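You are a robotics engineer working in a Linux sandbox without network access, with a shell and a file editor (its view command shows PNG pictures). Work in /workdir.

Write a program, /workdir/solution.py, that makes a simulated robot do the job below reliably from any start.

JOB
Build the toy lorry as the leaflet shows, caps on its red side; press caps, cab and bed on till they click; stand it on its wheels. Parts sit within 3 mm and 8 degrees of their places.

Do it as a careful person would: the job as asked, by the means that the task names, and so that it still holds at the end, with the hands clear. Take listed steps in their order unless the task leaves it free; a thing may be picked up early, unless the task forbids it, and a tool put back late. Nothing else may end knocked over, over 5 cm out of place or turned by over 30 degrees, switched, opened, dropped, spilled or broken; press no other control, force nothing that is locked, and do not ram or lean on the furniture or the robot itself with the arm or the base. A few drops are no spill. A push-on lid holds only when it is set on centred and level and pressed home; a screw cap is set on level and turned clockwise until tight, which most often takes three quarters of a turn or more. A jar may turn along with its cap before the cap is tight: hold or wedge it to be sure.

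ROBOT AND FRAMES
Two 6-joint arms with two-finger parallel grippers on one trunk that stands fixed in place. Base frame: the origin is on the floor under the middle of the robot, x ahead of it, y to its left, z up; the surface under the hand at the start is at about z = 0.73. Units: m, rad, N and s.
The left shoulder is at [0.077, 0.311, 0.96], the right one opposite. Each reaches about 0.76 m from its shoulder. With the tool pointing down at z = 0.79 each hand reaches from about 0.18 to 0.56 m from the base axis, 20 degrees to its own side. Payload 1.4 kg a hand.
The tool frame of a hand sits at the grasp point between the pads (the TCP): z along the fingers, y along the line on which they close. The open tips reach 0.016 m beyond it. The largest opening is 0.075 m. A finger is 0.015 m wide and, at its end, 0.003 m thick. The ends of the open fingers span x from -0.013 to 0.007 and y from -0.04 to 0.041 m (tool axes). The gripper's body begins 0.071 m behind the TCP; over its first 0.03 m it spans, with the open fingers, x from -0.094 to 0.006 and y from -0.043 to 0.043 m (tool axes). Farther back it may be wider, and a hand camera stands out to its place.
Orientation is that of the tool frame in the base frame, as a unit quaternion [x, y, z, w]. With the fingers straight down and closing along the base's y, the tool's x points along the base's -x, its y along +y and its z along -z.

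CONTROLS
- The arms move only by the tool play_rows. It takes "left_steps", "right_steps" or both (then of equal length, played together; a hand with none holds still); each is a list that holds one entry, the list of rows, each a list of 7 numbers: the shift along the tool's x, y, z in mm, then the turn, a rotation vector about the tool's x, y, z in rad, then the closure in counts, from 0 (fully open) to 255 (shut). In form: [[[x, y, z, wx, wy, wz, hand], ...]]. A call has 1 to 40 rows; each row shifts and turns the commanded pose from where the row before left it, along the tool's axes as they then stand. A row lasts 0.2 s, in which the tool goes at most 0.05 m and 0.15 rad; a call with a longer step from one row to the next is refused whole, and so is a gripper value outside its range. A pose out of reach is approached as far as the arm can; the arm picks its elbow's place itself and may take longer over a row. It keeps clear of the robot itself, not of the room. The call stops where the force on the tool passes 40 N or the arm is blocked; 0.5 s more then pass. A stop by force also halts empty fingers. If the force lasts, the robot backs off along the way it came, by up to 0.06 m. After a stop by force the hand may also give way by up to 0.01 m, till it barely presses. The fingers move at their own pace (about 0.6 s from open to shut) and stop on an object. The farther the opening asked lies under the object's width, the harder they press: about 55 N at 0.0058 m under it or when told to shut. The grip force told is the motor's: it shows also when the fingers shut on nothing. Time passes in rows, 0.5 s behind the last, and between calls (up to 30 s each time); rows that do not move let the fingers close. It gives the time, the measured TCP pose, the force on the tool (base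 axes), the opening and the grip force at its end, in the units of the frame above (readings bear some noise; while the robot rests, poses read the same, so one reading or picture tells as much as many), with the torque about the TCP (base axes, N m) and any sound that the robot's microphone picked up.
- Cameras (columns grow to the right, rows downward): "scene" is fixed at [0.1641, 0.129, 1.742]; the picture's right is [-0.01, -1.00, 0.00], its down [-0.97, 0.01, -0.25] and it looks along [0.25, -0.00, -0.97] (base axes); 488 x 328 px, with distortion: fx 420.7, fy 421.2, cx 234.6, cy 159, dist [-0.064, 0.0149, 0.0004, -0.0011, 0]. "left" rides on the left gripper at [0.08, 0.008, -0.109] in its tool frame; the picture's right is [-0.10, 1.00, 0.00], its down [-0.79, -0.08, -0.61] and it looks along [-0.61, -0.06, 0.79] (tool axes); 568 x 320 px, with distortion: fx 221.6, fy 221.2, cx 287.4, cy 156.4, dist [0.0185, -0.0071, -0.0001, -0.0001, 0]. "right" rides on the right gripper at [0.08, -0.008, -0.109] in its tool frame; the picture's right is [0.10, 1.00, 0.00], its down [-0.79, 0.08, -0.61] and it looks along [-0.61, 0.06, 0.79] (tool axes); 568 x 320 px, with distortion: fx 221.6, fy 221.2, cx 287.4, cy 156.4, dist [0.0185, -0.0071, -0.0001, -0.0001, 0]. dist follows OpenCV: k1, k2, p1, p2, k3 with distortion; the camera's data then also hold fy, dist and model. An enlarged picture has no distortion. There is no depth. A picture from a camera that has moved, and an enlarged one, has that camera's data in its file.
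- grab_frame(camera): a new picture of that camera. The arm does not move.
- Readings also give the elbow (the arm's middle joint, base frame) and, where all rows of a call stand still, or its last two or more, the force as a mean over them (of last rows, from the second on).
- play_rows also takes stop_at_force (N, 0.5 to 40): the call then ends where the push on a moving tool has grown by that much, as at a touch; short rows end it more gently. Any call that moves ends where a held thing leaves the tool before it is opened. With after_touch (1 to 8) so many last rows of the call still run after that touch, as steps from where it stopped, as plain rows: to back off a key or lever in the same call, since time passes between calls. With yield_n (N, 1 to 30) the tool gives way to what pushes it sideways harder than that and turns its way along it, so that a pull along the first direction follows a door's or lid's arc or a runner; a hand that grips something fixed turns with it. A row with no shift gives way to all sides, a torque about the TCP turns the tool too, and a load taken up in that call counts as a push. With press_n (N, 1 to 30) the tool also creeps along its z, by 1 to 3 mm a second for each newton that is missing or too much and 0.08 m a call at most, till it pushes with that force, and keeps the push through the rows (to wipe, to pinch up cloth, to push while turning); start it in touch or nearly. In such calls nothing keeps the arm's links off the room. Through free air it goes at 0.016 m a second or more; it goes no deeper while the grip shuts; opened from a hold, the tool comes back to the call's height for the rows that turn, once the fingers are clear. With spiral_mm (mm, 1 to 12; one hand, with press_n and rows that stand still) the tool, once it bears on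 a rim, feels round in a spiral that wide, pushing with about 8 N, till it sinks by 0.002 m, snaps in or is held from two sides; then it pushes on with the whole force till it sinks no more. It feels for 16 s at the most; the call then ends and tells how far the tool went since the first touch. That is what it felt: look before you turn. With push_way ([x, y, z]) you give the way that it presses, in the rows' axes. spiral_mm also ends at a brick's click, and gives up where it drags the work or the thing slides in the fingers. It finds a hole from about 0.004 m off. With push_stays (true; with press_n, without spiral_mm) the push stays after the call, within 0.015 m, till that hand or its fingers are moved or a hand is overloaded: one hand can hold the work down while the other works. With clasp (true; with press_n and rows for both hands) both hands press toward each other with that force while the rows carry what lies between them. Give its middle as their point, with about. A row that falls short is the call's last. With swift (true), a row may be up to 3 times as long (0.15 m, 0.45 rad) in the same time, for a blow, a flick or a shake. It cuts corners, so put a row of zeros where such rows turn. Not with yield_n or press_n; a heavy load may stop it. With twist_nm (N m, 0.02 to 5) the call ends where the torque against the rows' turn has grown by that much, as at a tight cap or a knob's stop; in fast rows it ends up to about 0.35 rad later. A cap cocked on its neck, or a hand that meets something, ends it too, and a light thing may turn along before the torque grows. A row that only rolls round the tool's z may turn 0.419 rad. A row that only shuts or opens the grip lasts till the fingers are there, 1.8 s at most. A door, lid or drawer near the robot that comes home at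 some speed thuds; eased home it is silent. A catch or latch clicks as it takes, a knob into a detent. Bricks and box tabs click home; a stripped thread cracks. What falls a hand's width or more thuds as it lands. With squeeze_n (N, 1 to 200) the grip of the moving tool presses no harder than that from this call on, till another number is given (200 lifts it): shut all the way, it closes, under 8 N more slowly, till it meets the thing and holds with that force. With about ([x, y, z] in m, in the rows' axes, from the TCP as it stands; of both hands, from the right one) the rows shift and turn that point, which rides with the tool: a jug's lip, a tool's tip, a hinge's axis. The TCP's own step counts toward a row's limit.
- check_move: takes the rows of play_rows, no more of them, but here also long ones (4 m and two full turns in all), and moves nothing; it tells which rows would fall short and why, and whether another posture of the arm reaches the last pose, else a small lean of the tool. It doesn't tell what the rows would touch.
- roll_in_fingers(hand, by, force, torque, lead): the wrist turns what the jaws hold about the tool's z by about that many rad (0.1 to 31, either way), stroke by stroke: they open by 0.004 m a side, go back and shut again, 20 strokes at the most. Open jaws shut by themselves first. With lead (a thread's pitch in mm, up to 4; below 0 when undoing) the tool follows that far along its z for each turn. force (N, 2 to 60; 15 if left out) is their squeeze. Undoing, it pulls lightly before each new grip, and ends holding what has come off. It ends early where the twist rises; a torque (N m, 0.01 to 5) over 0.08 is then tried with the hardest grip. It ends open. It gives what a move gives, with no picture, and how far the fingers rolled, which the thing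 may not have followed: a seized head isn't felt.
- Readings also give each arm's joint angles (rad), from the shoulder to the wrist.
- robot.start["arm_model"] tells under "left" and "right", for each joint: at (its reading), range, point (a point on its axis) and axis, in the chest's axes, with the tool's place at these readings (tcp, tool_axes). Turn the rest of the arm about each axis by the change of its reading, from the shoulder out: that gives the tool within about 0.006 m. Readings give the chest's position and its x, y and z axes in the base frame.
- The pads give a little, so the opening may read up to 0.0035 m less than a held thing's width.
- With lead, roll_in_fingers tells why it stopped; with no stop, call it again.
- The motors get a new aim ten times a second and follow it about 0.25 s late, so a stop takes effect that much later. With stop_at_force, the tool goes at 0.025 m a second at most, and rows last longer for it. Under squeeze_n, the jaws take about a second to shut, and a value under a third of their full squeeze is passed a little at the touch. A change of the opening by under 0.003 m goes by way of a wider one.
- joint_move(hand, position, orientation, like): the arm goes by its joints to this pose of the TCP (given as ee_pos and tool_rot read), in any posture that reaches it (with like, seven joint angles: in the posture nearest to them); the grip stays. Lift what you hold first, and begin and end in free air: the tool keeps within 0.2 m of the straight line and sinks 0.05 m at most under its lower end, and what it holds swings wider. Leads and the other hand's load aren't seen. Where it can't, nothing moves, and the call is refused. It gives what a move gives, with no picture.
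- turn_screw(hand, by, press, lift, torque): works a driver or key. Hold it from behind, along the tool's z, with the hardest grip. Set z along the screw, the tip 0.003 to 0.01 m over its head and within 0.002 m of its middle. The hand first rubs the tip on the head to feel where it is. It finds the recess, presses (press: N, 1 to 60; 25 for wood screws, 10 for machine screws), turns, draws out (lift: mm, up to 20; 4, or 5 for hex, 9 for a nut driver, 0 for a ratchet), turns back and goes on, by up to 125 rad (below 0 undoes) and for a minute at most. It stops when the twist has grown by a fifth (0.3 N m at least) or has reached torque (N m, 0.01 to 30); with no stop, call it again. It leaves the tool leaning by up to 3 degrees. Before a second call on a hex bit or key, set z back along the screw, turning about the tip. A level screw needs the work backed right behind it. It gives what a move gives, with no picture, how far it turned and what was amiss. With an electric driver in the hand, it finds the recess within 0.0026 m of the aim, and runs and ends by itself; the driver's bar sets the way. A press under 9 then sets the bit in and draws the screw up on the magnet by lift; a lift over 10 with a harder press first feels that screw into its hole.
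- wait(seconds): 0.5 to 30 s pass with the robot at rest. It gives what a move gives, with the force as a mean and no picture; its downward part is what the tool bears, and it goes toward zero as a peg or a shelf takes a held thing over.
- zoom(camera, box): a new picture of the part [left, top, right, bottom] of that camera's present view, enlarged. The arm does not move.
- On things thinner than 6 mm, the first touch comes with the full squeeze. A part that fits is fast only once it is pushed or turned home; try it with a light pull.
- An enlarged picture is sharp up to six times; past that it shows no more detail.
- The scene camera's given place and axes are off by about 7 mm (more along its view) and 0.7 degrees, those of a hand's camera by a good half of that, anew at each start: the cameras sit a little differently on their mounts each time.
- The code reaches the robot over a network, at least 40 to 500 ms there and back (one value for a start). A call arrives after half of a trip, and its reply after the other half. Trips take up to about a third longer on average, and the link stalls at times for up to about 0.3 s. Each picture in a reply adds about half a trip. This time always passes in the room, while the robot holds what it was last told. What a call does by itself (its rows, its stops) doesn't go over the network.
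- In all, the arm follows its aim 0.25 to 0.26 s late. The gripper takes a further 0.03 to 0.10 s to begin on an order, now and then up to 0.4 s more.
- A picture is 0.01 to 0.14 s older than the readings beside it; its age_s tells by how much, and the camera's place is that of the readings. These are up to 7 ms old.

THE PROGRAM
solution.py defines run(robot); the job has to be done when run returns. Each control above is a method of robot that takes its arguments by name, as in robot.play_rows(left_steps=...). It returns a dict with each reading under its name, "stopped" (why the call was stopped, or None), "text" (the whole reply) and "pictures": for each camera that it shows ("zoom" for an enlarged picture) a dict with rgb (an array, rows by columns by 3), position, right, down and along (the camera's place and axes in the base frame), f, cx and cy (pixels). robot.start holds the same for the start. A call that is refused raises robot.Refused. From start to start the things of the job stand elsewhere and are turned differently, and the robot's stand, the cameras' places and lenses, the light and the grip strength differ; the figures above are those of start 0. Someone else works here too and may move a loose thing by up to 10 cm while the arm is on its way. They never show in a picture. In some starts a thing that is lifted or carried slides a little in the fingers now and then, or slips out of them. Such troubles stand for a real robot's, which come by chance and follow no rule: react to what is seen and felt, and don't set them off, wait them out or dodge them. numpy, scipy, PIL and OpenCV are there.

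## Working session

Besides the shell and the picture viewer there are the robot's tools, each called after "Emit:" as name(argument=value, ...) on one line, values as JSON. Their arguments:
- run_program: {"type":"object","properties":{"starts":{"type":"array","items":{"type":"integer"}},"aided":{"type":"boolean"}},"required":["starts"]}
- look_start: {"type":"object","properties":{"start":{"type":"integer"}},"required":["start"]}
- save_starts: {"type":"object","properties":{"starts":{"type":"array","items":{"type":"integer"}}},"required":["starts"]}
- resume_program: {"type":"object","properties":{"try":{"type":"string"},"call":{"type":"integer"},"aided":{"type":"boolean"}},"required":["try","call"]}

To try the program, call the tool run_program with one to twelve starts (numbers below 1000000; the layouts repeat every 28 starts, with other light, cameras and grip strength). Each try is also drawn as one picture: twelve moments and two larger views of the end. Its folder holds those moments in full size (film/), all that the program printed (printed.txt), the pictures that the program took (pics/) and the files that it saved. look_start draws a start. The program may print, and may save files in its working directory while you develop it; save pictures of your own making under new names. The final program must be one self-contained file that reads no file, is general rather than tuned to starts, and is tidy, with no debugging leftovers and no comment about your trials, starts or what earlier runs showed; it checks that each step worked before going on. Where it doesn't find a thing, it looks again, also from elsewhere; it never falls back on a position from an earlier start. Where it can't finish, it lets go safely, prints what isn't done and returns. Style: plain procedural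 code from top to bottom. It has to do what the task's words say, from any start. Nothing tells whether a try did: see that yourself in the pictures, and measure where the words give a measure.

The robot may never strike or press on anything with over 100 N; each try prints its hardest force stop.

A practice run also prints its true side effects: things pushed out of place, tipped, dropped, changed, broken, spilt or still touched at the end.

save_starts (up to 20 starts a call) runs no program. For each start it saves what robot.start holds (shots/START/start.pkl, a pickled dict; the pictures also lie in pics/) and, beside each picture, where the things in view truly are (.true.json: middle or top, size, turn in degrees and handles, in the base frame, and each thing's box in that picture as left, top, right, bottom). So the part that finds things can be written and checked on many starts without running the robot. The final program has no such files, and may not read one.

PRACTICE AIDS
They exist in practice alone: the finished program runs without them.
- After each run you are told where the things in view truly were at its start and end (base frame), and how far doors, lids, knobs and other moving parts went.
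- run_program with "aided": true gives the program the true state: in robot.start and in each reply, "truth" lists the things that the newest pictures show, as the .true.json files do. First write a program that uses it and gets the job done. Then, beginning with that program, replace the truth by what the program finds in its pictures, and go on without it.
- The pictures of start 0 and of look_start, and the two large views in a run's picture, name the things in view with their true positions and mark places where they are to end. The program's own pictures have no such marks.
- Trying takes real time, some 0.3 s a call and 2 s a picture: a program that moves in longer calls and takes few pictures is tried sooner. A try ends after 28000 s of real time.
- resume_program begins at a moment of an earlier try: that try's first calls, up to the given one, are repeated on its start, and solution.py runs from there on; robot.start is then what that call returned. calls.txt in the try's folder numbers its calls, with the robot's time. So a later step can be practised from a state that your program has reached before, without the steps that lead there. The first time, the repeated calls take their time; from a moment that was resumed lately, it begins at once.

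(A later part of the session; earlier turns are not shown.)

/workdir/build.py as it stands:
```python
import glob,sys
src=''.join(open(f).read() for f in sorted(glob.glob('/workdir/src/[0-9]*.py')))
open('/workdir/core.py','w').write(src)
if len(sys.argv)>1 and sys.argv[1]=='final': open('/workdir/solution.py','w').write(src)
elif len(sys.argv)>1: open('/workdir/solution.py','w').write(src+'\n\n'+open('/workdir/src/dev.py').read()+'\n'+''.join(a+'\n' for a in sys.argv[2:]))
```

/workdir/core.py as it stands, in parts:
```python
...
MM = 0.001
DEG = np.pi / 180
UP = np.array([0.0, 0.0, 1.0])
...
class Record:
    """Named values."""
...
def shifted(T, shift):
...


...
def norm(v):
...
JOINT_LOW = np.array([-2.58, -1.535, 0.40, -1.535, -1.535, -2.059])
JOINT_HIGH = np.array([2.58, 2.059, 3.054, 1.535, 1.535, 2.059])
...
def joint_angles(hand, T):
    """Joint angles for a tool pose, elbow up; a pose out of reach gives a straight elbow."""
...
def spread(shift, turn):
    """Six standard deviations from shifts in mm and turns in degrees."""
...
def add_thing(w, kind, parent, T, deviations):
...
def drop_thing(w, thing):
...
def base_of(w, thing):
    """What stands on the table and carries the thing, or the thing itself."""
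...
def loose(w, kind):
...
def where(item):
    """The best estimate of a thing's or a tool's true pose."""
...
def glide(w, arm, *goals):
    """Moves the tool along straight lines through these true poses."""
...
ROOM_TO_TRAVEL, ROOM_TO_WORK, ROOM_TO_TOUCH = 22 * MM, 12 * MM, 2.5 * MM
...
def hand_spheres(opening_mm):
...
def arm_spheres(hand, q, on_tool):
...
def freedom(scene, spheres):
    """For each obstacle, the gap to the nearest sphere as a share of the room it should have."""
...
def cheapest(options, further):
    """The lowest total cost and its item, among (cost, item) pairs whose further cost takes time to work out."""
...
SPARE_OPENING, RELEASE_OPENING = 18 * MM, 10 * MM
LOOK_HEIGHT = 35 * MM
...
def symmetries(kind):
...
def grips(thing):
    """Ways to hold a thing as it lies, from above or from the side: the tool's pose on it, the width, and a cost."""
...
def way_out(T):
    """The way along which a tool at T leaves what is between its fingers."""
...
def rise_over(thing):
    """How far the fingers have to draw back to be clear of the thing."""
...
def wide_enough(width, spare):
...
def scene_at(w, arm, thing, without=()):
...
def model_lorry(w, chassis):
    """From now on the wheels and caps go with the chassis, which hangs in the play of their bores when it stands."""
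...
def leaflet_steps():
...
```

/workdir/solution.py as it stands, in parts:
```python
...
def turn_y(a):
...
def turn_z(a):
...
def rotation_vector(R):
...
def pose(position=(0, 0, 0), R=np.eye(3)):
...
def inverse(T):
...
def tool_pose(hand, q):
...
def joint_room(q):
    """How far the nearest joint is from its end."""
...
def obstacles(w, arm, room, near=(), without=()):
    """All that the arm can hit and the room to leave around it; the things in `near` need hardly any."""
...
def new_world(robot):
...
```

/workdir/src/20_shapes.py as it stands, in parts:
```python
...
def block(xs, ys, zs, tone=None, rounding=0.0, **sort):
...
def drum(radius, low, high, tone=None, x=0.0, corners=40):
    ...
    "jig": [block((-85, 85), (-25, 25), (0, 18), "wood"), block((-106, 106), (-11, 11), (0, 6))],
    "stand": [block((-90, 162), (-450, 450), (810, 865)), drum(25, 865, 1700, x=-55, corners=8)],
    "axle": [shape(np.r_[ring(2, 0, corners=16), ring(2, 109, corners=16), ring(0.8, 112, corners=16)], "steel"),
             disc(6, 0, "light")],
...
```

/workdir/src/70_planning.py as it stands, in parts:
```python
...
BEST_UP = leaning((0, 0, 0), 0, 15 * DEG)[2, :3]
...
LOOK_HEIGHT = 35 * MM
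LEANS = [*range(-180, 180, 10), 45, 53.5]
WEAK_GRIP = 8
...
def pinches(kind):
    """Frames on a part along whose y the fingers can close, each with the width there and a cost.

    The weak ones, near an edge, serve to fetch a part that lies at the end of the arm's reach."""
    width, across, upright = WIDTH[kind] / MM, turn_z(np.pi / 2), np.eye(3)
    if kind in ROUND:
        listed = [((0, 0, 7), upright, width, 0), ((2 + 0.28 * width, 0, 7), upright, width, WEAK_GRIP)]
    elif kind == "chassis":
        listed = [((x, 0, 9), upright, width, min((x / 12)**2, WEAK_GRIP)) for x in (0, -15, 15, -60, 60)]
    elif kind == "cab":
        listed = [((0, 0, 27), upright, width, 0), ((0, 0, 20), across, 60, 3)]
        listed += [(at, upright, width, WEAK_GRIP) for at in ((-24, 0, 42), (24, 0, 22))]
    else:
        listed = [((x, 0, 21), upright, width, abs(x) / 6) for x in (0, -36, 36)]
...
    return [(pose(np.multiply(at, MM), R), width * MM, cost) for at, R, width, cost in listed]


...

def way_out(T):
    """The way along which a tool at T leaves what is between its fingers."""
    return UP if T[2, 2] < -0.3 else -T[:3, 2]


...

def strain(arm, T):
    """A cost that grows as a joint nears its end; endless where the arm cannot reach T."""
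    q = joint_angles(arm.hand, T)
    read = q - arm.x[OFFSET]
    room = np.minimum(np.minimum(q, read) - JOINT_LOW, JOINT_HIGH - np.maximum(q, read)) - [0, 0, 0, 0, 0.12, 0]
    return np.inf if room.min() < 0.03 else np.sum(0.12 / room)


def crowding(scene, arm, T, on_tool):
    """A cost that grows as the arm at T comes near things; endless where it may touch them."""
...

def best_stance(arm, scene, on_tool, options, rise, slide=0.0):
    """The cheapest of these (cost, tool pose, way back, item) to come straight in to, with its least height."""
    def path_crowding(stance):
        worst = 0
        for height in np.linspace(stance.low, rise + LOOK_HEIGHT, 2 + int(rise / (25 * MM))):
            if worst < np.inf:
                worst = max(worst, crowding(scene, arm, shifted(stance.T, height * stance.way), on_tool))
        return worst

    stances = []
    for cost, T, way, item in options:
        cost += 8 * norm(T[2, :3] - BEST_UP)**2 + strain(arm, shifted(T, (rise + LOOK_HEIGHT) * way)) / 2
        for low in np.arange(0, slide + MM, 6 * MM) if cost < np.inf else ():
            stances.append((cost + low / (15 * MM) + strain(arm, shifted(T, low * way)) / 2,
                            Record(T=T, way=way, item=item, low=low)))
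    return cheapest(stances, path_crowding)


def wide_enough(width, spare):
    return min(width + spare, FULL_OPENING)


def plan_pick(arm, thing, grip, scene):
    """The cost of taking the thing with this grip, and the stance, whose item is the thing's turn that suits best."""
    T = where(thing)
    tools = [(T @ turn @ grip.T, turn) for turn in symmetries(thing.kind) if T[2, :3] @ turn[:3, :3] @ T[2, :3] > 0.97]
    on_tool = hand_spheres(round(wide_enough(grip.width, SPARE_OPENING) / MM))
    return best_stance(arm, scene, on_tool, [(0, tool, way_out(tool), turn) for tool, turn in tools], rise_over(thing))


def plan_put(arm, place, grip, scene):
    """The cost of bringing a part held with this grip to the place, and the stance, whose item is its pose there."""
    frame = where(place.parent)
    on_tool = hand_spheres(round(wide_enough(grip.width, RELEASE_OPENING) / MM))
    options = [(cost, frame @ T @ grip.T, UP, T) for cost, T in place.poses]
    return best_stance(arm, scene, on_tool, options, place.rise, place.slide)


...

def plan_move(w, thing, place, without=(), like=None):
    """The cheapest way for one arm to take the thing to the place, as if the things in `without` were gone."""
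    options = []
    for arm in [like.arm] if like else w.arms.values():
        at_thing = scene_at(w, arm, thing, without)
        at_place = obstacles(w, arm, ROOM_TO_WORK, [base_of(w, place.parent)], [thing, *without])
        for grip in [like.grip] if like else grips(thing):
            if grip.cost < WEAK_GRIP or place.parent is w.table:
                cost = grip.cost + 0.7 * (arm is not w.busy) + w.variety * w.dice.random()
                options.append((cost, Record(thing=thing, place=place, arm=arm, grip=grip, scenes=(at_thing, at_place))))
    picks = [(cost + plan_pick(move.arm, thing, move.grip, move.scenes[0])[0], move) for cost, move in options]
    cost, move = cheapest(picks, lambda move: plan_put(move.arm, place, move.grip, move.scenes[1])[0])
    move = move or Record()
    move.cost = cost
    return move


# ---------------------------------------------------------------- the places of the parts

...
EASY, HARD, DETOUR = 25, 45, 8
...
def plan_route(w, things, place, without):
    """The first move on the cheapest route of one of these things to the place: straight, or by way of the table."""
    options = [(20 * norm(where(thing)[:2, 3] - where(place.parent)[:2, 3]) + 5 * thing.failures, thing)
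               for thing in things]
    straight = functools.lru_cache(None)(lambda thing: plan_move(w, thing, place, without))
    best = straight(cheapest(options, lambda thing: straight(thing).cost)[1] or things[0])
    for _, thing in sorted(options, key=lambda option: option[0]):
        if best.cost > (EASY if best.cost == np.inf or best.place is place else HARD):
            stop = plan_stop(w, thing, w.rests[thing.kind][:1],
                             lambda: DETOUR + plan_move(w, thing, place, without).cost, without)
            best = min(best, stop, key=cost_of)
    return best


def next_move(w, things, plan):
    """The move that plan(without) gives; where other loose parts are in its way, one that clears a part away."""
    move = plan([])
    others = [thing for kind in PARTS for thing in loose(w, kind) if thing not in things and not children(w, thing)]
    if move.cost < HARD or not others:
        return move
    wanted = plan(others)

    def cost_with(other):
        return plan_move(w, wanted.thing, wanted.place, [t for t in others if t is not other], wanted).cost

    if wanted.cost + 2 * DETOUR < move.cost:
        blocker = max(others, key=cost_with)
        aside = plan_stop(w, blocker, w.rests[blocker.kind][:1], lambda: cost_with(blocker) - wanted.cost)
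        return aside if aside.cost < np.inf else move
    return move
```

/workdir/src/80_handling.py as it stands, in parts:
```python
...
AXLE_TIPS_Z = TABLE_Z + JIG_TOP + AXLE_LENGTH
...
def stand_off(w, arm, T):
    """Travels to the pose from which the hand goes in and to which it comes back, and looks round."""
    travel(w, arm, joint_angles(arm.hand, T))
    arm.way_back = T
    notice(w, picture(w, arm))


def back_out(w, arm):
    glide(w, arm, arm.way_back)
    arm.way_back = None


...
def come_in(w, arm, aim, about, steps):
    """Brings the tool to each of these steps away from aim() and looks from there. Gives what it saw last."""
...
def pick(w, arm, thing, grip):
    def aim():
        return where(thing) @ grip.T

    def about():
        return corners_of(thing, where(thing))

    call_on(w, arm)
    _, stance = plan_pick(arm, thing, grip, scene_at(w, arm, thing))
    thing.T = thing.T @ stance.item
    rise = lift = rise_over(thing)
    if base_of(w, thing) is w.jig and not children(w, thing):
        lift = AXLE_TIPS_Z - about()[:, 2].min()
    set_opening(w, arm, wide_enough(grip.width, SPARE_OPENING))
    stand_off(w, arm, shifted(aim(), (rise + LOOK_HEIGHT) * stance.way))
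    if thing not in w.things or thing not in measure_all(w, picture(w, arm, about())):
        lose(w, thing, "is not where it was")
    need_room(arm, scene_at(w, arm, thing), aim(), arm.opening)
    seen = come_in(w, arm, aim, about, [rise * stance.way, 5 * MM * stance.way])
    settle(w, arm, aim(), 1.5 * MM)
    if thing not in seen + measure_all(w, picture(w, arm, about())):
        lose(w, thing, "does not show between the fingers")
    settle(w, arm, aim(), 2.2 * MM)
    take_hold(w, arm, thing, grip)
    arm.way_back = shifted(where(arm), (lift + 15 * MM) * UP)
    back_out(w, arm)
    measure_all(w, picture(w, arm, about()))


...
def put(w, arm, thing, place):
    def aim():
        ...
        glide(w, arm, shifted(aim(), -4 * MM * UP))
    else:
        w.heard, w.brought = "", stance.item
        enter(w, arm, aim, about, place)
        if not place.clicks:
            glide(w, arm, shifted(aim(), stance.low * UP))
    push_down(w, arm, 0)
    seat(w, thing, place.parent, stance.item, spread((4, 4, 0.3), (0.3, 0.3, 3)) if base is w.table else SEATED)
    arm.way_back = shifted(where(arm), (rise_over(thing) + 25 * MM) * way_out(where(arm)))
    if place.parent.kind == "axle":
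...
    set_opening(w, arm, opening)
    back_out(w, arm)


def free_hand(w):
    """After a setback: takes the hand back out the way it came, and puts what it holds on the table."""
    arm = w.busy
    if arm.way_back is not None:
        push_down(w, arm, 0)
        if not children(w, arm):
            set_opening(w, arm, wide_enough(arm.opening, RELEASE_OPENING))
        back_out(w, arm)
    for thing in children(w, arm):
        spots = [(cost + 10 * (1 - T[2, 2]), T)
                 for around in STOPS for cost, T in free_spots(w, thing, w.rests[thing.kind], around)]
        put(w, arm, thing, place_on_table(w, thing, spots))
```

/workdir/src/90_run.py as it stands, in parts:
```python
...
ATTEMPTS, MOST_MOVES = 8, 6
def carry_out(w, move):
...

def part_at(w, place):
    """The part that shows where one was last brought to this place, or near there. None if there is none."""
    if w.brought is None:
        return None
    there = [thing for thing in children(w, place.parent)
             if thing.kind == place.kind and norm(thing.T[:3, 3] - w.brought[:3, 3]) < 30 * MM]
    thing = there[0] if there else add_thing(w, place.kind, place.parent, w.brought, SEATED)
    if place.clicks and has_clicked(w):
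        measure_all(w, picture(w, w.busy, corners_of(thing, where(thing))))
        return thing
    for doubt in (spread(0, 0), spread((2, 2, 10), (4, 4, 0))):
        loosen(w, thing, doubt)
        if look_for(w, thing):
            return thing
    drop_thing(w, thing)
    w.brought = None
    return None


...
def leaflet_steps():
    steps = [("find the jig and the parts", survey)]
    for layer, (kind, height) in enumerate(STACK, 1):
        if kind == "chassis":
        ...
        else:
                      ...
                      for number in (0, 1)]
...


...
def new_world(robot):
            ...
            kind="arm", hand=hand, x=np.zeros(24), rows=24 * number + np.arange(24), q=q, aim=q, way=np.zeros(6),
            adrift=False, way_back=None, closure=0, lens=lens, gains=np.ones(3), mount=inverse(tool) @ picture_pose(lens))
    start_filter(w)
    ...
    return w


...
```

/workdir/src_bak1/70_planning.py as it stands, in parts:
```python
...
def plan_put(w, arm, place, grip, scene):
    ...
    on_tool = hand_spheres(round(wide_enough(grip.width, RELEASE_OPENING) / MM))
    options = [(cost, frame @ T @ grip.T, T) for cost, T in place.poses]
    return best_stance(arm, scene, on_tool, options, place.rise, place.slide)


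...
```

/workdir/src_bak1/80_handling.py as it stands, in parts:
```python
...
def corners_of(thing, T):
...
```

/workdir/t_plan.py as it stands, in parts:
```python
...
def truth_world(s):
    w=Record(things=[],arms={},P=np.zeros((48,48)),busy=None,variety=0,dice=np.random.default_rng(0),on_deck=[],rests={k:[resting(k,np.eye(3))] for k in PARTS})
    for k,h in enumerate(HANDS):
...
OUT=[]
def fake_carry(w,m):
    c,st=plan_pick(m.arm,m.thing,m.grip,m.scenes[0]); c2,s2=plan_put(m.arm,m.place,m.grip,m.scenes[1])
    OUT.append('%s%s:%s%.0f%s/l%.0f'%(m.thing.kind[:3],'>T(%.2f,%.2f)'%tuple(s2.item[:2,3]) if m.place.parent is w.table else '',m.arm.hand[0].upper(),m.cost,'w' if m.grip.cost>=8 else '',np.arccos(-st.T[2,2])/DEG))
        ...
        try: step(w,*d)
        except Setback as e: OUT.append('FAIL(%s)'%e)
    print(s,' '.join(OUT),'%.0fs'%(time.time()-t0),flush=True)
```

```bash
cd /workdir && sed -i 's/on_deck=\[\],rests/on_deck=[],last_seen={},rests/' t_plan.py; export OMP_NUM_THREADS=1 OPENBLAS_NUM_THREADS=1; (timeout 550 python3 t_plan.py 0 2 4 6 8 10 12 > v/p0.txt 2>&1 &) ; timeout 550 python3 t_plan.py 1 3 5 7 9 11 13; sleep 5; cat v/p0.txt
```

```text
1 whe:R5/l40 whe:R3/l30 spa:L3/l20 spa:L2/l20 cha:R19/l20 spa:L9/l20 FAIL(no spacer is to be seen) whe:L1/l20 whe:L1/l20 cap:L1/l20 cap:R2/l20 FAIL(no hand can lift the lorry) FAIL(no hand can lift the lorry) FAIL(no hand can lift the lorry) 38s
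3 whe:L4/l30 whe:R4/l30 spa:L3/l30 spa:L4/l40 cha:L19/l10 spa:L2/l30 spa:L4/l40 whe:L3/l30 FAIL(no hand can bring a wheel to its place) cap:L2/l30 cap:R3/l30 cha>T(0.38,0.00):R20/l90 cab:R1/l20 bed:R1/l10 9s
5 whe:L4/l20 whe:L5/l40 spa:L2/l30 spa:R3/l20 cha:L19/l10 spa:R3/l30 FAIL(no spacer is to be seen) whe:L2/l20 whe:L4/l40 cap:R3/l30 cap:R1/l20 cha>T(0.42,0.15):L25/l90 cab:R2/l20 bed:R4/l40 7s
7 whe:L4/l30 whe:L3/l30 spa:L2/l20 spa:L2/l30 cha:L18/l20 spa:L1/l20 spa:L3/l30 whe:L1/l20 whe:L3/l30 cap:R5/l40 cap:R9/l54 cha>T(0.38,0.03):R35/l90 cab:R1/l20 bed>T(0.47,-0.10):R23w/l30 bed:R1/l20 9s
9 whe:L3/l20 whe:L3/l20 spa:L2/l20 spa:L2/l30 cha:R19/l10 spa:R4/l40 spa:L2/l20 whe:L1/l20 whe:L2/l20 cap:L1/l20 cap:R3/l20 cha>T(0.35,0.00):R20/l90 cab:R1/l20 bed:R1/l20 7s
11 whe:L4/l30 whe:L6/l45 spa:L2/l30 spa:L6/l45 cha:L25/l30 spa:L2/l30 FAIL(no spacer is to be seen) whe:R5/l40 whe:R9/l54 cap:R5/l40 cap:R6/l45 cab>T(0.38,0.00):R3/l30 cha>T(0.47,-0.10):R33/l90 cab:R1/l20 FAIL(no hand can bring a bed to its place) 19s
13 whe:R3/l20 whe:R3/l20 spa:R3/l20 spa:R2/l20 cha:L19/l10 spa:L2/l20 spa:L4/l40 whe:L1/l20 whe:R8/l20 cap:R1/l20 cap:R1/l20 FAIL(no hand can lift the lorry) FAIL(no hand can lift the lorry) FAIL(no hand can lift the lorry) 43s
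0 whe:L3/l20 whe:L3/l20 spa:L2/l20 spa:L2/l30 cha:R22/l20 spa:L2/l20 spa:L2/l20 whe:L1/l20 whe:L2/l20 cap:L1/l20 cap:R3/l20 cab>T(0.38,0.23):L2/l10 cha>T(0.32,0.10):R27/l90 cab:L2/l20 bed:L1/l10 27s
2 whe:R4/l30 whe:R4/l30 spa:R2/l30 spa:R3/l20 cha:L19/l10 spa:R3/l30 spa:R1/l20 whe:L5/l40 whe:L7/l50 cap:R3/l30 cap:R1/l20 cha>T(0.40,0.00):L20/l90 cab:R2/l10 bed:R2/l20 6s
4 whe:R4/l30 whe:R3/l20 spa:R3/l30 spa:R2/l30 cha:L19/l10 spa:L2/l30 spa:R5/l40 whe:L3/l30 whe:L5/l40 cap:L2/l30 cap:R2/l20 cha>T(0.38,0.00):L20/l90 cab:R2/l20 bed:R1/l20 6s
6 whe:R4/l30 whe:L4/l30 spa:L2/l30 spa:L2/l30 cha:L20/l0 spa:L1/l20 FAIL(no spacer is to be seen) whe:L1/l20 whe:L2/l30 cap:L1/l20 cap:R2/l20 cha>T(0.35,0.08):R28/l90 cab:R2/l0 bed:R1/l20 8s
8 whe:L6/l45 whe:R6/l45 spa:L6/l45 spa:R7/l45 cha:R18/l20 spa:L6/l45 spa:L8/l54 whe:L6/l45 FAIL(no hand can bring a wheel to its place) cap:L6/l45 cap:R6/l45 cha>T(0.47,0.00):R21/l90 cab:R1/l20 bed:R2/l20 9s
10 whe:R4/l30 whe:R6/l45 spa:R2/l30 spa:R2/l30 cha:L18/l20 spa:R3/l30 spa:R6/l45 whe:L5/l40 whe:R5/l40 cap:R6/l45 cap:R1/l20 cha>T(0.38,0.00):L20/l90 cab:R2/l20 bed:R1/l20 6s
12 whe:L4/l20 whe:R4/l30 spa:R2/l30 spa:R2/l20 cha:L19/l10 spa:L2/l20 spa:R3/l20 whe:L2/l20 whe:L4/l40 cap:L2/l20 cap:R2/l20 cha>T(0.35,0.00):L21/l90 cab:R2/l20 bed:R1/l10 7s
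```

```bash
cd /workdir && cat > t_why.py <<'E'
from t_plan import *
def why(w,thing,top=14):
    rows=[]
    for arm in w.arms.values():
        sc=scene_at(w,arm,thing)
        for g in grips(thing):
            for turn in symmetries(thing.kind):
                T0=where(thing)
                if T0[2,:3]@turn[:3,:3]@T0[2,:3]<0.97: continue
                T=T0@turn@g.T; way=way_out(T); res=[]
                on=hand_spheres(round(wide_enough(g.width,SPARE_OPENING)/MM))
                for h in (0,rise_over(thing)+LOOK_HEIGHT):
                    Th=shifted(T,h*way); q=joint_angles(arm.hand,Th); room=np.minimum(q-JOINT_LOW,JOINT_HIGH-q)-[0,0,0,0,.12,0]
                    fr=freedom(sc,arm_spheres(arm.hand,q,on)); res.append((room.min(),room.argmin(),fr.min(),fr.argmin(),q))
                bad=sum(max(0.03-r[0],0)*10+max(0.35-r[2],0)*0.3 for r in res)
                rows.append((bad,arm.hand,g.cost,g.width,T[:3,2].round(2),[(round(r[0],2),int(r[1]),round(r[2],2),sc.poses[r[3]][:3,3].round(2).tolist()) for r in res],(res[0][4]/DEG).round()))
    for r in sorted(rows,key=lambda r:r[0])[:top]: print('%.2f %s c%.0f w%.3f'%r[:4],*r[4:])
if __name__=='__main__':
    s=int(sys.argv[1]); w=truth_world(s)
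    if sys.argv[2]=='lorry':
        for name,step,*d in leaflet_steps()[1:12]:
            w.brought,w.heard=None,''
            try: step(w,*d)
            except Setback as e: pass
        ch=[t for t in w.things if t.kind=='chassis'][0]; model_lorry(w,ch); print(where(ch).round(3)); why(w,ch)
    else: why(w,loose(w,sys.argv[2])[0])
E
export OMP_NUM_THREADS=1; python3 t_why.py 1 lorry | sed 's/np.float64//g' & python3 t_why.py 11 bed > v/w.txt; wait; sed 's/np.float64//g' v/w.txt
```

```text
[[ 0.    -0.    -1.     0.459]
 [ 1.     0.     0.     0.11 ]
 [ 0.    -1.     0.     0.798]
 [ 0.     0.     0.     1.   ]]
0.71 right c0 w0.044 [ 1.  0. -0.] [((0.28), 4, (0.74), [0.04, 0.0, 0.84]), ((0.18), 4, (-2.02), [0.04, 0.0, 0.84])] [ 65.  81.  77. -68.  65. -90.]
0.71 right c2 w0.044 [ 1.  0. -0.] [((0.3), 3, (0.87), [0.04, 0.0, 0.84]), ((0.19), 4, (-2.03), [0.04, 0.0, 0.84])] [ 64.  79.  82. -71.  64. -90.]
0.81 right c0 w0.044 [ 0.98  0.17 -0.  ] [((0.23), 3, (0.72), [0.04, 0.0, 0.84]), ((0.11), 3, (-2.34), [0.04, 0.0, 0.84])] [ 64.  77.  88. -75.  54. -90.]
0.81 right c0 w0.044 [ 0.98 -0.17 -0.  ] [((0.13), 3, (0.96), [0.04, 0.0, 0.84]), ((0.03), 4, (-2.35), [0.04, 0.0, 0.84])] [ 62.  75.  96. -81.  72.  90.]
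0.81 right c2 w0.044 [ 0.98  0.17 -0.  ] [((0.17), 3, (0.85), [0.04, 0.0, 0.84]), ((0.05), 3, (-2.35), [0.04, 0.0, 0.84])] [ 63.  76.  92. -78.  53. -90.]
0.85 right c2 w0.044 [ 0.98 -0.17 -0.  ] [((0.11), 4, (0.83), [0.45, 0.16, 0.84]), ((0.01), 4, (-1.81), [0.04, 0.0, 0.84])] [ 65.  84.  69. -63.  75. -90.]
0.87 right c2 w0.044 [ 0.94  0.34 -0.  ] [((0.17), 3, (0.88), [0.04, 0.0, 0.84]), ((0.02), 3, (-2.18), [0.04, 0.0, 0.84])] [ 63.  76.  93. -78.  43. -90.]
0.89 right c2 w0.044 [ 0.98 -0.17 -0.  ] [((0.14), 4, (0.83), [0.04, 0.0, 0.84]), ((0.02), 4, (-2.34), [0.04, 0.0, 0.84])] [ 63.  76.  92. -78.  73.  90.]
0.90 right c2 w0.044 [ 0.98  0.17 -0.  ] [((0.28), 3, (0.03), [0.45, 0.16, 0.84]), ((0.16), 3, (-2.33), [0.04, 0.0, 0.84])] [ 65.  79.  83. -72.  55. -90.]
1.00 right c2 w0.044 [ 0.98 -0.17 -0.  ] [((0.08), 3, (0.03), [0.45, 0.06, 0.84]), ((0.02), 3, (-2.36), [0.04, 0.0, 0.84])] [ 61.  74. 100. -84.  71.  90.]
1.13 right c8 w0.044 [ 0.98 -0.17 -0.  ] [((0.15), 4, (-1.8), [0.45, 0.06, 0.77]), ((0.04), 4, (-1.28), [0.04, 0.0, 0.84])] [ 62.  78.  85. -73.  72. -90.]
1.13 right c2 w0.044 [ 1. -0. -0.] [((0.08), 3, (1.36), [0.04, 0.0, 0.84]), ((-0.01), 3, (-2.08), [0.04, 0.0, 0.84])] [ 61.  74. 100. -83.  61.  90.]
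1.19 right c8 w0.044 [ 0.98  0.17 -0.  ] [((0.15), 3, (-1.8), [0.45, 0.16, 0.77]), ((0.03), 3, (-1.32), [0.04, 0.0, 0.84])] [ 60.  75.  94. -79.  50.  90.]
1.22 right c2 w0.044 [ 1.  0. -0.] [((0.27), 4, (-1.2), [0.45, 0.16, 0.76]), ((0.17), 4, (-2.17), [0.04, 0.0, 0.84])] [ 66.  83.  71. -64.  66. -90.]
0.26 right c8 w0.004 [ 0.75 -0.43 -0.5 ] [((0.24), 2, (-0.51), [0.0, 0.0, -0.27]), ((0.25), 2, (6.94), [0.51, -0.23, 0.74])] [ 8. 83. 37.  7. 32. 21.]
3.80 left c6 w0.054 [-0.32 -0.56 -0.77] [((-0.16), 2, (0.64), [0.0, 0.0, -0.27]), ((-0.16), 2, (0.88), [0.56, 0.08, 0.8])] [-34.  88.  14.  74.  40.  84.]
3.80 left c6 w0.054 [-0.35 -0.61 -0.71] [((-0.16), 2, (0.83), [0.59, 0.04, 0.74]), ((-0.16), 2, (1.08), [0.56, 0.08, 0.8])] [-34.  89.  14.  74.  45.  85.]
3.80 left c6 w0.054 [-0.32 -0.56 -0.77] [((-0.16), 2, (0.64), [0.0, 0.0, -0.27]), ((-0.16), 2, (0.88), [0.56, 0.08, 0.8])] [-34.  88.  14.  74.  40.  84.]
3.80 left c6 w0.054 [-0.35 -0.61 -0.71] [((-0.16), 2, (0.83), [0.59, 0.04, 0.74]), ((-0.16), 2, (1.08), [0.56, 0.08, 0.8])] [-34.  89.  14.  74.  45.  85.]
3.80 left c8 w0.004 [ 0.43 -0.25 -0.87] [((-0.16), 2, (1.37), [0.53, -0.03, 0.75]), ((-0.16), 2, (2.77), [0.53, -0.03, 0.75])] [-41.  88.  14.  49.  -5.  -9.]
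3.80 left c8 w0.004 [ 0.56 -0.32 -0.77] [((-0.16), 2, (1.59), [0.5, -0.02, 0.76]), ((-0.16), 2, (4.15), [0.5, -0.02, 0.76])] [-41.  89.  14.  38.  -7.  -9.]
3.80 left c8 w0.004 [ 0.66 -0.38 -0.64] [((-0.16), 2, (0.91), [0.5, -0.02, 0.76]), ((-0.16), 2, (2.62), [0.5, -0.02, 0.76])] [-41.  91.  14.  26.  -9.  -7.]
3.80 left c8 w0.004 [ 0.75 -0.43 -0.5 ] [((-0.16), 2, (1.66), [0.5, -0.02, 0.76]), ((-0.16), 2, (2.16), [0.5, -0.02, 0.76])] [-42.  93.  14.  13. -10.  -6.]
3.80 left c8 w0.004 [ 0.61 -0.35 -0.71] [((-0.16), 2, (0.81), [0.5, -0.02, 0.76]), ((-0.16), 2, (3.21), [0.5, -0.02, 0.76])] [-41.  90.  14.  32.  -8.  -8.]
3.80 left c8 w0.004 [ 0.7  -0.4  -0.59] [((-0.16), 2, (1.18), [0.5, -0.02, 0.76]), ((-0.16), 2, (2.39), [0.5, -0.02, 0.76])] [-42.  92.  14.  22.  -9.  -7.]
3.80 left c8 w0.004 [ 0.43 -0.25 -0.87] [((-0.16), 2, (1.74), [0.53, -0.03, 0.75]), ((-0.16), 2, (3.15), [0.63, 0.0, 0.8])] [-34.  88.  14.  49.  -2.  -4.]
3.80 right c0 w0.054 [ 0.25  0.43 -0.87] [((-0.16), 2, (1.49), [0.7, -0.33, 0.74]), ((-0.16), 2, (5.41), [0.7, -0.33, 0.74])] [ -5.  91.  14.  62. -27. 119.]
3.80 right c0 w0.054 [-0.17 -0.3  -0.94] [((-0.16), 2, (0.53), [0.51, -0.23, 0.74]), ((-0.16), 2, (3.49), [0.51, -0.23, 0.74])] [ 11.  89.  14.  91.  15. -47.]
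```

```bash
cd /workdir && cat > p_c.py <<'E'
def run(robot):
    w=new_world(robot)
    for hand,y,roll,head,z in (('right',0.11,-90,0,0.798),('right',0.11,-90,20,0.798),('left',-0.09,90,0,0.798),('right',0.0,-90,0,0.798)):
        arm=w.arms[hand]
        R=turn_z(head*DEG)@turn_y(np.pi/2)@turn_z(roll*DEG)
        poses=[tool_pose(hand,arm.q),pose((0.47,y,0.9),R)]+[pose((x,y,z),R) for x in np.arange(0.47,0.34,-0.01)]
        steps=[inverse(a)@b for a,b in zip(poses,poses[1:])]
        rows=[[*(s[:3,3]/MM).tolist(),*rotation_vector(s[:3,:3]).tolist(),0] for s in steps]
        r=robot.check_move(**{hand+'_steps':[rows]})
        print(hand,y,head,r['text'][:900])
        sc=obstacles(w,arm,0.001,[w.table])
        print([ (i+1,round(T[0,3],2),round(float(freedom(sc,arm_spheres(hand,joint_angles(hand,T),hand_spheres(60)))[1])),round(joint_room(joint_angles(hand,T)),2)) for i,T in enumerate(poses[1:])])
E
python3 build.py final; cat p_c.py >> solution.py
```

```text
(no output)
```

Emit:
run_program(starts=[1])

```text
start 1: the program ran to its end; ended at 4 s after 7 calls; force stops 0; side effects: none; picture: runs/019_start1/film.png
truly, at the start (base frame, m): lorry chassis middle [0.284, -0.062, 0.742], turned -48.0 degrees; steel axle middle [0.45, 0.165, 0.799], turned -90.0 degrees; toy wheel middle [0.323, 0.34, 0.737], turned 83.0 degrees; short spacer middle [0.338, 0.277, 0.737], turned 94.0 degrees; toy wheel middle [0.267, 0.232, 0.737], turned 114.0 degrees; short spacer middle [0.417, 0.281, 0.737], turned 154.0 degrees; steel axle middle [0.45, 0.055, 0.799], turned -90.0 degrees; toy wheel middle [0.394, 0.112, 0.737], turned 17.0 degrees; short spacer middle [0.175, 0.348, 0.737], turned -147.0 degrees; toy wheel middle [0.487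, 0.466, 0.737], turned 55.0 degrees; red cap middle [0.28, 0.162, 0.737], turned 40.0 degrees; red cap middle [0.361, -0.299, 0.737], turned -85.0 degrees; lorry cab middle [0.465, -0.188, 0.755], turned -94.0 degrees; load bed middle [0.227, -0.318, 0.744], turned -22.0 degrees
truly, at the end (base frame, m): lorry chassis middle [0.284, -0.062, 0.742], turned -48.0 degrees; steel axle middle [0.45, 0.165, 0.799], turned -90.0 degrees; toy wheel middle [0.323, 0.34, 0.737], turned 83.0 degrees; short spacer middle [0.338, 0.277, 0.737], turned 94.0 degrees; toy wheel middle [0.267, 0.232, 0.737], turned 114.0 degrees; short spacer middle [0.417, 0.281, 0.737], turned 154.0 degrees; steel axle middle [0.45, 0.055, 0.799], turned -90.0 degrees; toy wheel middle [0.394, 0.112, 0.737], turned 17.0 degrees; short spacer middle [0.175, 0.348, 0.737], turned -147.0 degrees; toy wheel middle [0.487, 0.466, 0.737], turned 55.0 degrees; red cap middle [0.28, 0.162, 0.737], turned 40.0 degrees; red cap middle [0.361, -0.299, 0.737], turned -85.0 degrees; lorry cab middle [0.465, -0.188, 0.755], turned -94.0 degrees; load bed middle [0.227, -0.318, 0.744], turned -22.0 degrees
loat64(0.47), 56, np.float64(0.34)), (2, np.float64(0.47), 31, np.float64(0.18)), (3, np.float64(0.46), 24, np.float64(0.16)), (4, np.float64(0.45), 18, np.float64(0.14)), (5, np.float64(0.44), 12, np.float64(0.12)), (6, np.float64(0.43), 6, np.float64(0.1)), (7, np.float64(0.42), -1, np.float64(0.09)), (8, np.float64(0.41), -9, np.float64(0.07)), (9, np.float64(0.4), -17, np.float64(0.06)), (10, np.float64(0.39), -25, np.float64(0.04)), (11, np.float64(0.38), -33, np.float64(0.03)), (12, np.float64(0.37), -41, np.float64(0.02)), (13, np.float64(0.36), -49, np.float64(0.0)), (14, np.float64(0.35), -56, np.float64(-0.01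))]
left -0.09 0 left hand would fall short: row 1, 2, 3, 4, 5, 6, 7, 8, 9, 10, 11, 12, 13, 14 (row 1: the arm would meet the other arm; short by 0.279 m and 0.908 rad; no clear posture reaches the last pose from here; it does with the tool turned by [0.0, 0.367, 0.367] rad about the base axes)
[(1, np.float64(0.47), 63, np.float64(0.47)), (2, np.float64(0.47), 31, np.float64(0.33)), (3, np.float64(0.46), 24, np.float64(0.31)), (4, np.float64(0.45), 18, np.float64(0.29)), (5, np.float64(0.44), 11, np.float64(0.27)), (6, np.float64(0.43), 5, np.float64(0.25)), (7, np.float64(0.42), -2, np.float64(0.24)), (8, np.float64(0.41), -8, np.float64(0.22)), (9, np.float64(0.4), -13, np.float64(0.21)), (10, np.float64(0.39), -20, np.float64(0.19)), (11, np.float64(0.38), -28, np.float64(0.18)), (12, np.float64(0.37), -36, np.float64(0.16)), (13, np.float64(0.36), -44, np.float64(0.15)), (14, np.float64(0.35), -52, np.float64(0.14))]
right 0.0 0 right hand would fall short: row 6, 7, 8, 9, 10, 11, 12, 13, 14 (row 6: joint 4 at its end (1 is at the shoulder); short by 0.011 m and 0.017 rad; no clear posture reaches the last pose from here; it does with the tool turned by [0.0, 0.367, -0.367] rad about the base axes)
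[(1, np.float64(0.47), 57, np.float64(0.22)), (2, np.float64(0.47), 39, np.float64(0.03)), (3, np.float64(0.46), 32, np.float64(0.01)), (4, np.float64(0.45), 26, np.float64(-0.01)), (5, np.float64(0.44), 18, np.float64(-0.03)), (6, np.float64(0.43), 10, np.float64(-0.05)), (7, np.float64(0.42), 2, np.float64(-0.07)), (8, np.float64(0.41), -6, np.float64(-0.09)), (9, np.float64(0.4), -13, np.float64(-0.11)), (10, np.float64(0.39), -21, np.float64(-0.13)), (11, np.float64(0.38), -29, np.float64(-0.14)), (12, np.float64(0.37), -37, np.float64(-0.16)), (13, np.float64(0.36), -45, np.float64(-0.17)), (14, np.float64(0.35), -53, np.float64(-0.18))]
```

```bash
cd /workdir && grep -v "^\[(" runs/019_start1/printed.txt; ls runs/019_start1/film | head -3; python3 mont.py v/m.png 2 1 runs/018_start9/film/*.png 2>/dev/null; ls runs/018_start9/film
```

```text
right 0.11 0 right hand would fall short: row 9, 10, 11, 12, 13, 14 (row 9: the arm would meet the robot's body; short by 0.004 m and 0.0 rad; no clear posture reaches the last pose from here; it does with the tool turned by [0.0, 0.524, 0.0] rad about the base axes)
right 0.11 20 right hand would fall short: row 8, 9, 10, 11, 12, 13, 14 (row 8: the arm would meet the robot's body; short by 0.004 m and 0.0 rad; no clear posture reaches the last pose from here; it does with the tool turned by [-0.175, 0.489, 0.0] rad about the base axes)
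left -0.09 0 left hand would fall short: row 1, 2, 3, 4, 5, 6, 7, 8, 9, 10, 11, 12, 13, 14 (row 1: the arm would meet the other arm; short by 0.279 m and 0.908 rad; no clear posture reaches the last pose from here; it does with the tool turned by [0.0, 0.367, 0.367] rad about the base axes)
right 0.0 0 right hand would fall short: row 6, 7, 8, 9, 10, 11, 12, 13, 14 (row 6: joint 4 at its end (1 is at the shoulder); short by 0.011 m and 0.017 rad; no clear posture reaches the last pose from here; it does with the tool turned by [0.0, 0.367, -0.367] rad about the base axes)
00_0s.png
01_0s.png
02_0s.png
00_0s.png
01_23s.png
02_62s.png
03_86s.png
04_109s.png
05_138s.png
06_193s.png
07_240s.png
08_299s.png
09_371s.png
10_509s.png
11_583s.png
```

```bash
cd /workdir && python3 - <<'E'
p='/workdir/src/70_planning.py'; s=open(p).read()
a=s.index('def way_out('); b=s.index('def strain(')
s=s[:a]+'''def is_level(T):
    return T[2, 2] > -0.3


def way_out(T, rise):
    """Two steps from the tool pose T: one that draws the fingers clear, and one to where the hand can look from."""
    if is_level(T):
        return np.array([-22 * MM * T[:3, 2], -50 * MM * T[:3, 2] + 70 * MM * UP])
    return np.outer([rise, rise + LOOK_HEIGHT], UP)


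def height_of(thing):
    return np.ptp(corners_of(thing, where(thing))[:, 2])


'''+s[b:]
a=s.index('def best_stance('); b=s.index('def wide_enough(')
s=s[:a]+'''def best_stance(arm, scene, on_tool, options, rise, slide=None):
    """The cheapest of these (cost, tool pose, item) to come in to. A part that is put has a slide."""
    def path_crowding(stance):
        steps = list(np.outer(np.linspace(stance.low, rise + LOOK_HEIGHT, 2 + int(rise / (25 * MM))), UP))
        if is_level(stance.T):
            steps = steps[:1 if slide is None else None] + list(steps[0] + way_out(stance.T, rise))
        worst = 0
        for T in (shifted(stance.T, step) for step in steps):
            if worst < np.inf:
                worst = max(worst, crowding(scene, arm, T, on_tool) + strain(arm, T) / 2)
        return worst

    stances = []
    for cost, T, item in options:
        cost += 8 * norm(T[2, :3] - BEST_UP)**2 + strain(arm, shifted(T, (rise + LOOK_HEIGHT) * UP)) / 4
        for low in np.arange(0, (slide or 0) + MM, 6 * MM) if cost < np.inf else ():
            stances.append((cost + low / (15 * MM) + strain(arm, shifted(T, low * UP)) / 4, Record(T=T, item=item, low=low)))
    return cheapest(stances, path_crowding)


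'''+s[b:]
s=s.replace('''    tools = [(T @ turn @ grip.T, turn) for turn in symmetries(thing.kind) if T[2, :3] @ turn[:3, :3] @ T[2, :3] > 0.97]
''','''    options = [(0, T @ turn @ grip.T, turn) for turn in symmetries(thing.kind) if T[2, :3] @ turn[:3, :3] @ T[2, :3] > 0.97]
''').replace("[(0, tool, way_out(tool), turn) for tool, turn in tools], rise_over(thing))","options, height_of(thing))")
s=s.replace("frame @ T @ grip.T, UP, T)","frame @ T @ grip.T, T)")
a=s.index('def plan_move('); b=s.index('# ---------------------------------------------------------------- the places')
s=s[:a]+'''def ways_to_take(w, thing, any_grip, without=()):
    """Each arm with each grip on the thing, and what that costs."""
    found = []
    for arm in w.arms.values():
        scene = scene_at(w, arm, thing, without)
        for grip in grips(thing):
            if any_grip or grip.cost < WEAK_GRIP:
                cost = grip.cost + 0.7 * (arm is not w.busy) + w.variety * w.dice.random()
                found.append((cost + plan_pick(arm, thing, grip, scene)[0], (arm, grip)))
    return found


def plan_move(w, thing, place, without=(), like=None):
    """The cheapest way for one arm to take the thing to the place, as if the things in `without` were gone."""
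    scenes = {arm: obstacles(w, arm, ROOM_TO_WORK, [base_of(w, place.parent)], [thing, *without])
              for arm in w.arms.values()}
    if like:
        ways = [(plan_pick(like.arm, thing, like.grip, scene_at(w, like.arm, thing, without))[0], (like.arm, like.grip))]
    else:
        ways = ways_to_take(w, thing, place.parent is w.table, without)
    cost, way = cheapest(ways, lambda way: plan_put(way[0], place, way[1], scenes[way[0]])[0])
    arm, grip = way or (None, None)
    return Record(cost=cost, thing=thing, place=place, arm=arm, grip=grip)


'''+s[b:]
s=s.replace("LEANS = [*range(-180, 180, 10), 45, 53.5]","LEANS = [*range(-180, 180, 10), 45, 53.5, 58]")
s=s.replace("((x, 0, 9), upright, width, min","((x, 0, 11), upright, width, min")
s=s.replace('''        listed += [((x, 25, 24), upright, 4, WEAK_GRIP) for x in (-30, 0, 30)] + [((48, 0, 24), across, 4, WEAK_GRIP)]
''','''        listed += [((x, 25, 26), upright, 4, WEAK_GRIP) for x in (-30, 0, 30)]
        listed += [((48, y, 26), across, 4, WEAK_GRIP) for y in (-6, 6)]
''')
s=s.replace("if best.cost > (EASY if best.cost == np.inf or best.place is place else HARD):","if best.cost > (EASY if best.place is place else HARD):")
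s=s.replace('''def next_move(''','''def cost_when_built(w, thing):
    """What it would cost to take the thing with the whole stack on the jig."""
    stack = add_thing(w, "stack", w.jig, np.eye(4), spread(0, 0))
    costs = [cost for cost, _ in ways_to_take(w, thing, False)]
    drop_thing(w, stack)
    return min(costs)


def next_move(''')
open(p,'w').write(s)

p='/workdir/src/20_shapes.py'; s=open(p).read()
s=s.replace('''    "stand": [block((-90, 162), (-450, 450), (810, 865)), drum(25, 865, 1700, x=-55, corners=8)],
''','''    "stack": [block((-85, 85), (-26, 26), (18, 118))],
    "stand": [block((-90, 162), (-450, 450), (810, 865), hollow=True), block((-90, 154), (-450, 450), (810, 865)),
              drum(25, 865, 1700, x=-55, corners=8)],
''')
open(p,'w').write(s)

p='/workdir/src/80_handling.py'; s=open(p).read()
s=s.replace("    arm.way_back = T\n","    arm.way_back = [T]\n")
s=s.replace('''    glide(w, arm, arm.way_back)
    arm.way_back = None
''','''    glide(w, arm, *arm.way_back)
    arm.way_back = []
''')
s=s.replace("rise = lift = rise_over(thing)\n","clear, far = way_out(aim(), height_of(thing))\n    lift = norm(clear)\n")
s=s.replace("shifted(aim(), (rise + LOOK_HEIGHT) * stance.way))","shifted(aim(), far))")
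s=s.replace('''    seen = come_in(w, arm, aim, about, [rise * stance.way, 5 * MM * stance.way])
''','''    come_in(w, arm, aim, about, [(clear + far) / 2, clear] if is_level(aim()) else [clear])
    arm.way_back.insert(0, shifted(aim(), clear))
    seen = come_in(w, arm, aim, about, [5 * MM * clear / norm(clear)])
''')
s=s.replace("arm.way_back = shifted(where(arm), (lift + 15 * MM) * UP)","arm.way_back = [shifted(where(arm), (lift + 15 * MM) * UP)]")
s=s.replace('''    arm.way_back = shifted(where(arm), (rise_over(thing) + 25 * MM) * way_out(where(arm)))
    if place.parent.kind == "axle":
        arm.way_back[2, 3] = max(arm.way_back[2, 3], AXLE_TIPS_Z + 25 * MM)
''','''    arm.way_back = [shifted(where(arm), step) for step in way_out(where(arm), max(place.rise - stance.low, height_of(thing)))]
''')
s=s.replace("if arm.way_back is not None:","if arm.way_back:")
open(p,'w').write(s)

p='/workdir/src/90_run.py'; s=open(p).read()
s=s.replace("way_back=None","way_back=[]")
s=s.replace('''def part_at(''','''def bring_near(w):
    """Parts that the growing stack would put out of reach are first laid where they are easy to take."""
    for thing in loose(w, "wheel") + loose(w, "spacer") + loose(w, "cap"):
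        later = functools.partial(cost_when_built, w, thing)
        for _ in range(MOST_MOVES):
            if thing not in w.things or later() < EASY:
                break
            move = next_move(w, [thing], functools.partial(plan_stop, w, thing, w.rests[thing.kind][:1], later))
            if move.cost == np.inf:
                break
            carry_out(w, move)


def part_at(''')
s=s.replace('''    steps = [("find the jig and the parts", survey)]''','''    steps = [("find the jig and the parts", survey), ("bring the far parts near", bring_near)]''')
open(p,'w').write(s)
p='/workdir/t_plan.py'; s=open(p).read()
s=s.replace("m.scenes[0]","scene_at(w,m.arm,m.thing)").replace("m.scenes[1]","obstacles(w,m.arm,ROOM_TO_WORK,[base_of(w,m.place.parent)],[m.thing])")
s=s.replace("except Setback as e: OUT.append('FAIL(%s)'%e)","except Setback as e: OUT.append('-' if 'to be seen' in str(e) else 'FAIL(%s)'%e)")
open(p,'w').write(s)
E
python3 build.py; export OMP_NUM_THREADS=1 OPENBLAS_NUM_THREADS=1; timeout 550 python3 t_plan.py 0 2 4 6 8 10 12 > v/p0.txt 2>&1 & timeout 550 python3 t_plan.py 1 3 5 7 9 11 13; wait; cat v/p0.txt
```

```text
1 whe:R5/l40 whe:R4/l30 spa:L3/l20 spa:L2/l20 cha:R25/l0 spa:L8/l20 - whe:L1/l20 whe:L1/l20 cap:L1/l20 cap:R2/l20 FAIL(no hand can lift the lorry) FAIL(no hand can lift the lorry) FAIL(no hand can lift the lorry) 56s
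3 whe>T(0.45,0.08):R7/l30 whe:L4/l30 whe:R4/l30 spa:L3/l30 spa:L4/l40 cha:L19/l0 spa:L2/l30 spa:L4/l40 whe:L3/l30 FAIL(no hand can bring a wheel to its place) cap:L2/l30 cap:R3/l30 cha>T(0.38,0.00):R20/l90 cab:R1/l20 bed:R1/l10 27s
5 spa>T(0.32,0.10):R6/l30 whe:L4/l20 whe:L5/l40 spa:L2/l30 spa:R3/l20 cha:L19/l0 spa:L2/l20 - whe:L2/l20 whe:L4/l40 cap:R3/l30 cap:R1/l20 cha>T(0.42,0.15):L24/l90 cab:R2/l20 bed:R4/l40 18s
7 whe:L4/l30 whe:L3/l30 spa:L2/l20 spa:L2/l30 cha:L19/l20 spa:L1/l20 spa:L3/l30 whe:L1/l20 whe:L3/l30 cap:R5/l40 cap:R9/l54 cha>T(0.35,0.08):R34/l90 cab:R1/l20 bed>T(0.47,-0.07):R22w/l30 bed:R1/l20 17s
9 whe:L4/l20 whe:L3/l30 spa:L2/l20 spa:L2/l30 cha:R21/l10 spa:R4/l40 spa:L2/l20 whe:L1/l20 whe:L2/l20 cap:L1/l20 cap:R3/l30 cha>T(0.35,0.00):R20/l90 cab:R1/l20 bed:R1/l20 15s
11 whe:L4/l30 whe:L6/l45 spa:L2/l30 spa:L6/l45 cha:L28/l30 spa:L2/l30 - whe:R5/l40 whe:R8/l50 cap:R5/l40 cap:R6/l45 cab>T(0.38,0.00):R3/l30 cha>T(0.47,-0.10):R32/l90 cab:R1/l20 bed>T(0.35,0.03):R29w/l58 bed:R1/l20 24s
13 whe:R3/l20 whe:R3/l20 spa:R3/l20 spa:R2/l20 cha:L26/l10 spa:L2/l30 spa:L4/l40 whe:L1/l20 whe:R8/l20 cap:R1/l20 cap:R1/l20 cha>T(0.32,0.05):L31/l90 cab:R2/l10 bed:R1/l20 24s
0 whe:L4/l20 whe:L3/l20 spa:L2/l20 spa:L2/l30 cha:R24/l0 spa:L2/l20 spa:L2/l20 whe:L1/l20 whe:L2/l20 cap:L1/l20 cap:R3/l30 bed>T(0.40,0.28):L3/l20 cha>T(0.32,0.00):R21/l90 cab:L2/l20 bed:L1/l10 43s
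2 whe:R4/l30 whe:R4/l30 spa:R2/l30 spa:R3/l20 cha:L19/l10 spa:R3/l30 spa:R1/l20 whe:L5/l40 whe:L7/l50 cap:R3/l30 cap:R1/l20 cha>T(0.40,0.00):L20/l90 cab:R2/l20 bed:R2/l20 17s
4 whe:L4/l30 whe:R4/l30 spa:R3/l30 spa:R2/l30 cha:L20/l0 spa:L2/l30 spa:R5/l40 whe:L3/l30 whe:L5/l40 cap:L2/l30 cap:R2/l20 cha>T(0.38,0.00):L20/l90 cab:R2/l20 bed:R1/l20 18s
6 whe:R4/l30 whe:L4/l30 spa:L2/l30 spa:L2/l30 cha:L21/l10 spa:L1/l20 - whe:L1/l20 whe:L2/l30 cap:L1/l20 cap:R2/l20 cha>T(0.35,0.08):R24/l90 cab:R5/l20 bed:R1/l20 19s
8 whe:L6/l45 whe:R6/l45 spa:L6/l45 spa:R7/l45 cha:R18/l20 spa:L6/l45 spa:L9/l54 whe:L6/l45 FAIL(no hand can bring a wheel to its place) cap:L6/l45 cap:R6/l45 cha>T(0.47,0.00):R21/l90 cab:R1/l20 bed:R2/l20 18s
10 whe:R4/l30 whe:R6/l45 spa:R2/l30 spa:R2/l30 cha:L19/l20 spa:R3/l30 spa:R6/l45 whe:L5/l40 whe:R5/l40 cap:R6/l45 cap:R1/l20 cha>T(0.38,0.00):L20/l90 cab:R2/l20 bed:R1/l20 12s
12 whe:L4/l20 whe:R5/l30 spa:R2/l30 spa:R2/l20 cha:L19/l0 spa:L2/l20 spa:R2/l20 whe:L2/l20 whe:L4/l40 cap:L2/l20 cap:R2/l20 cha>T(0.35,0.00):L21/l90 cab:R2/l20 bed:R1/l10 15s
```

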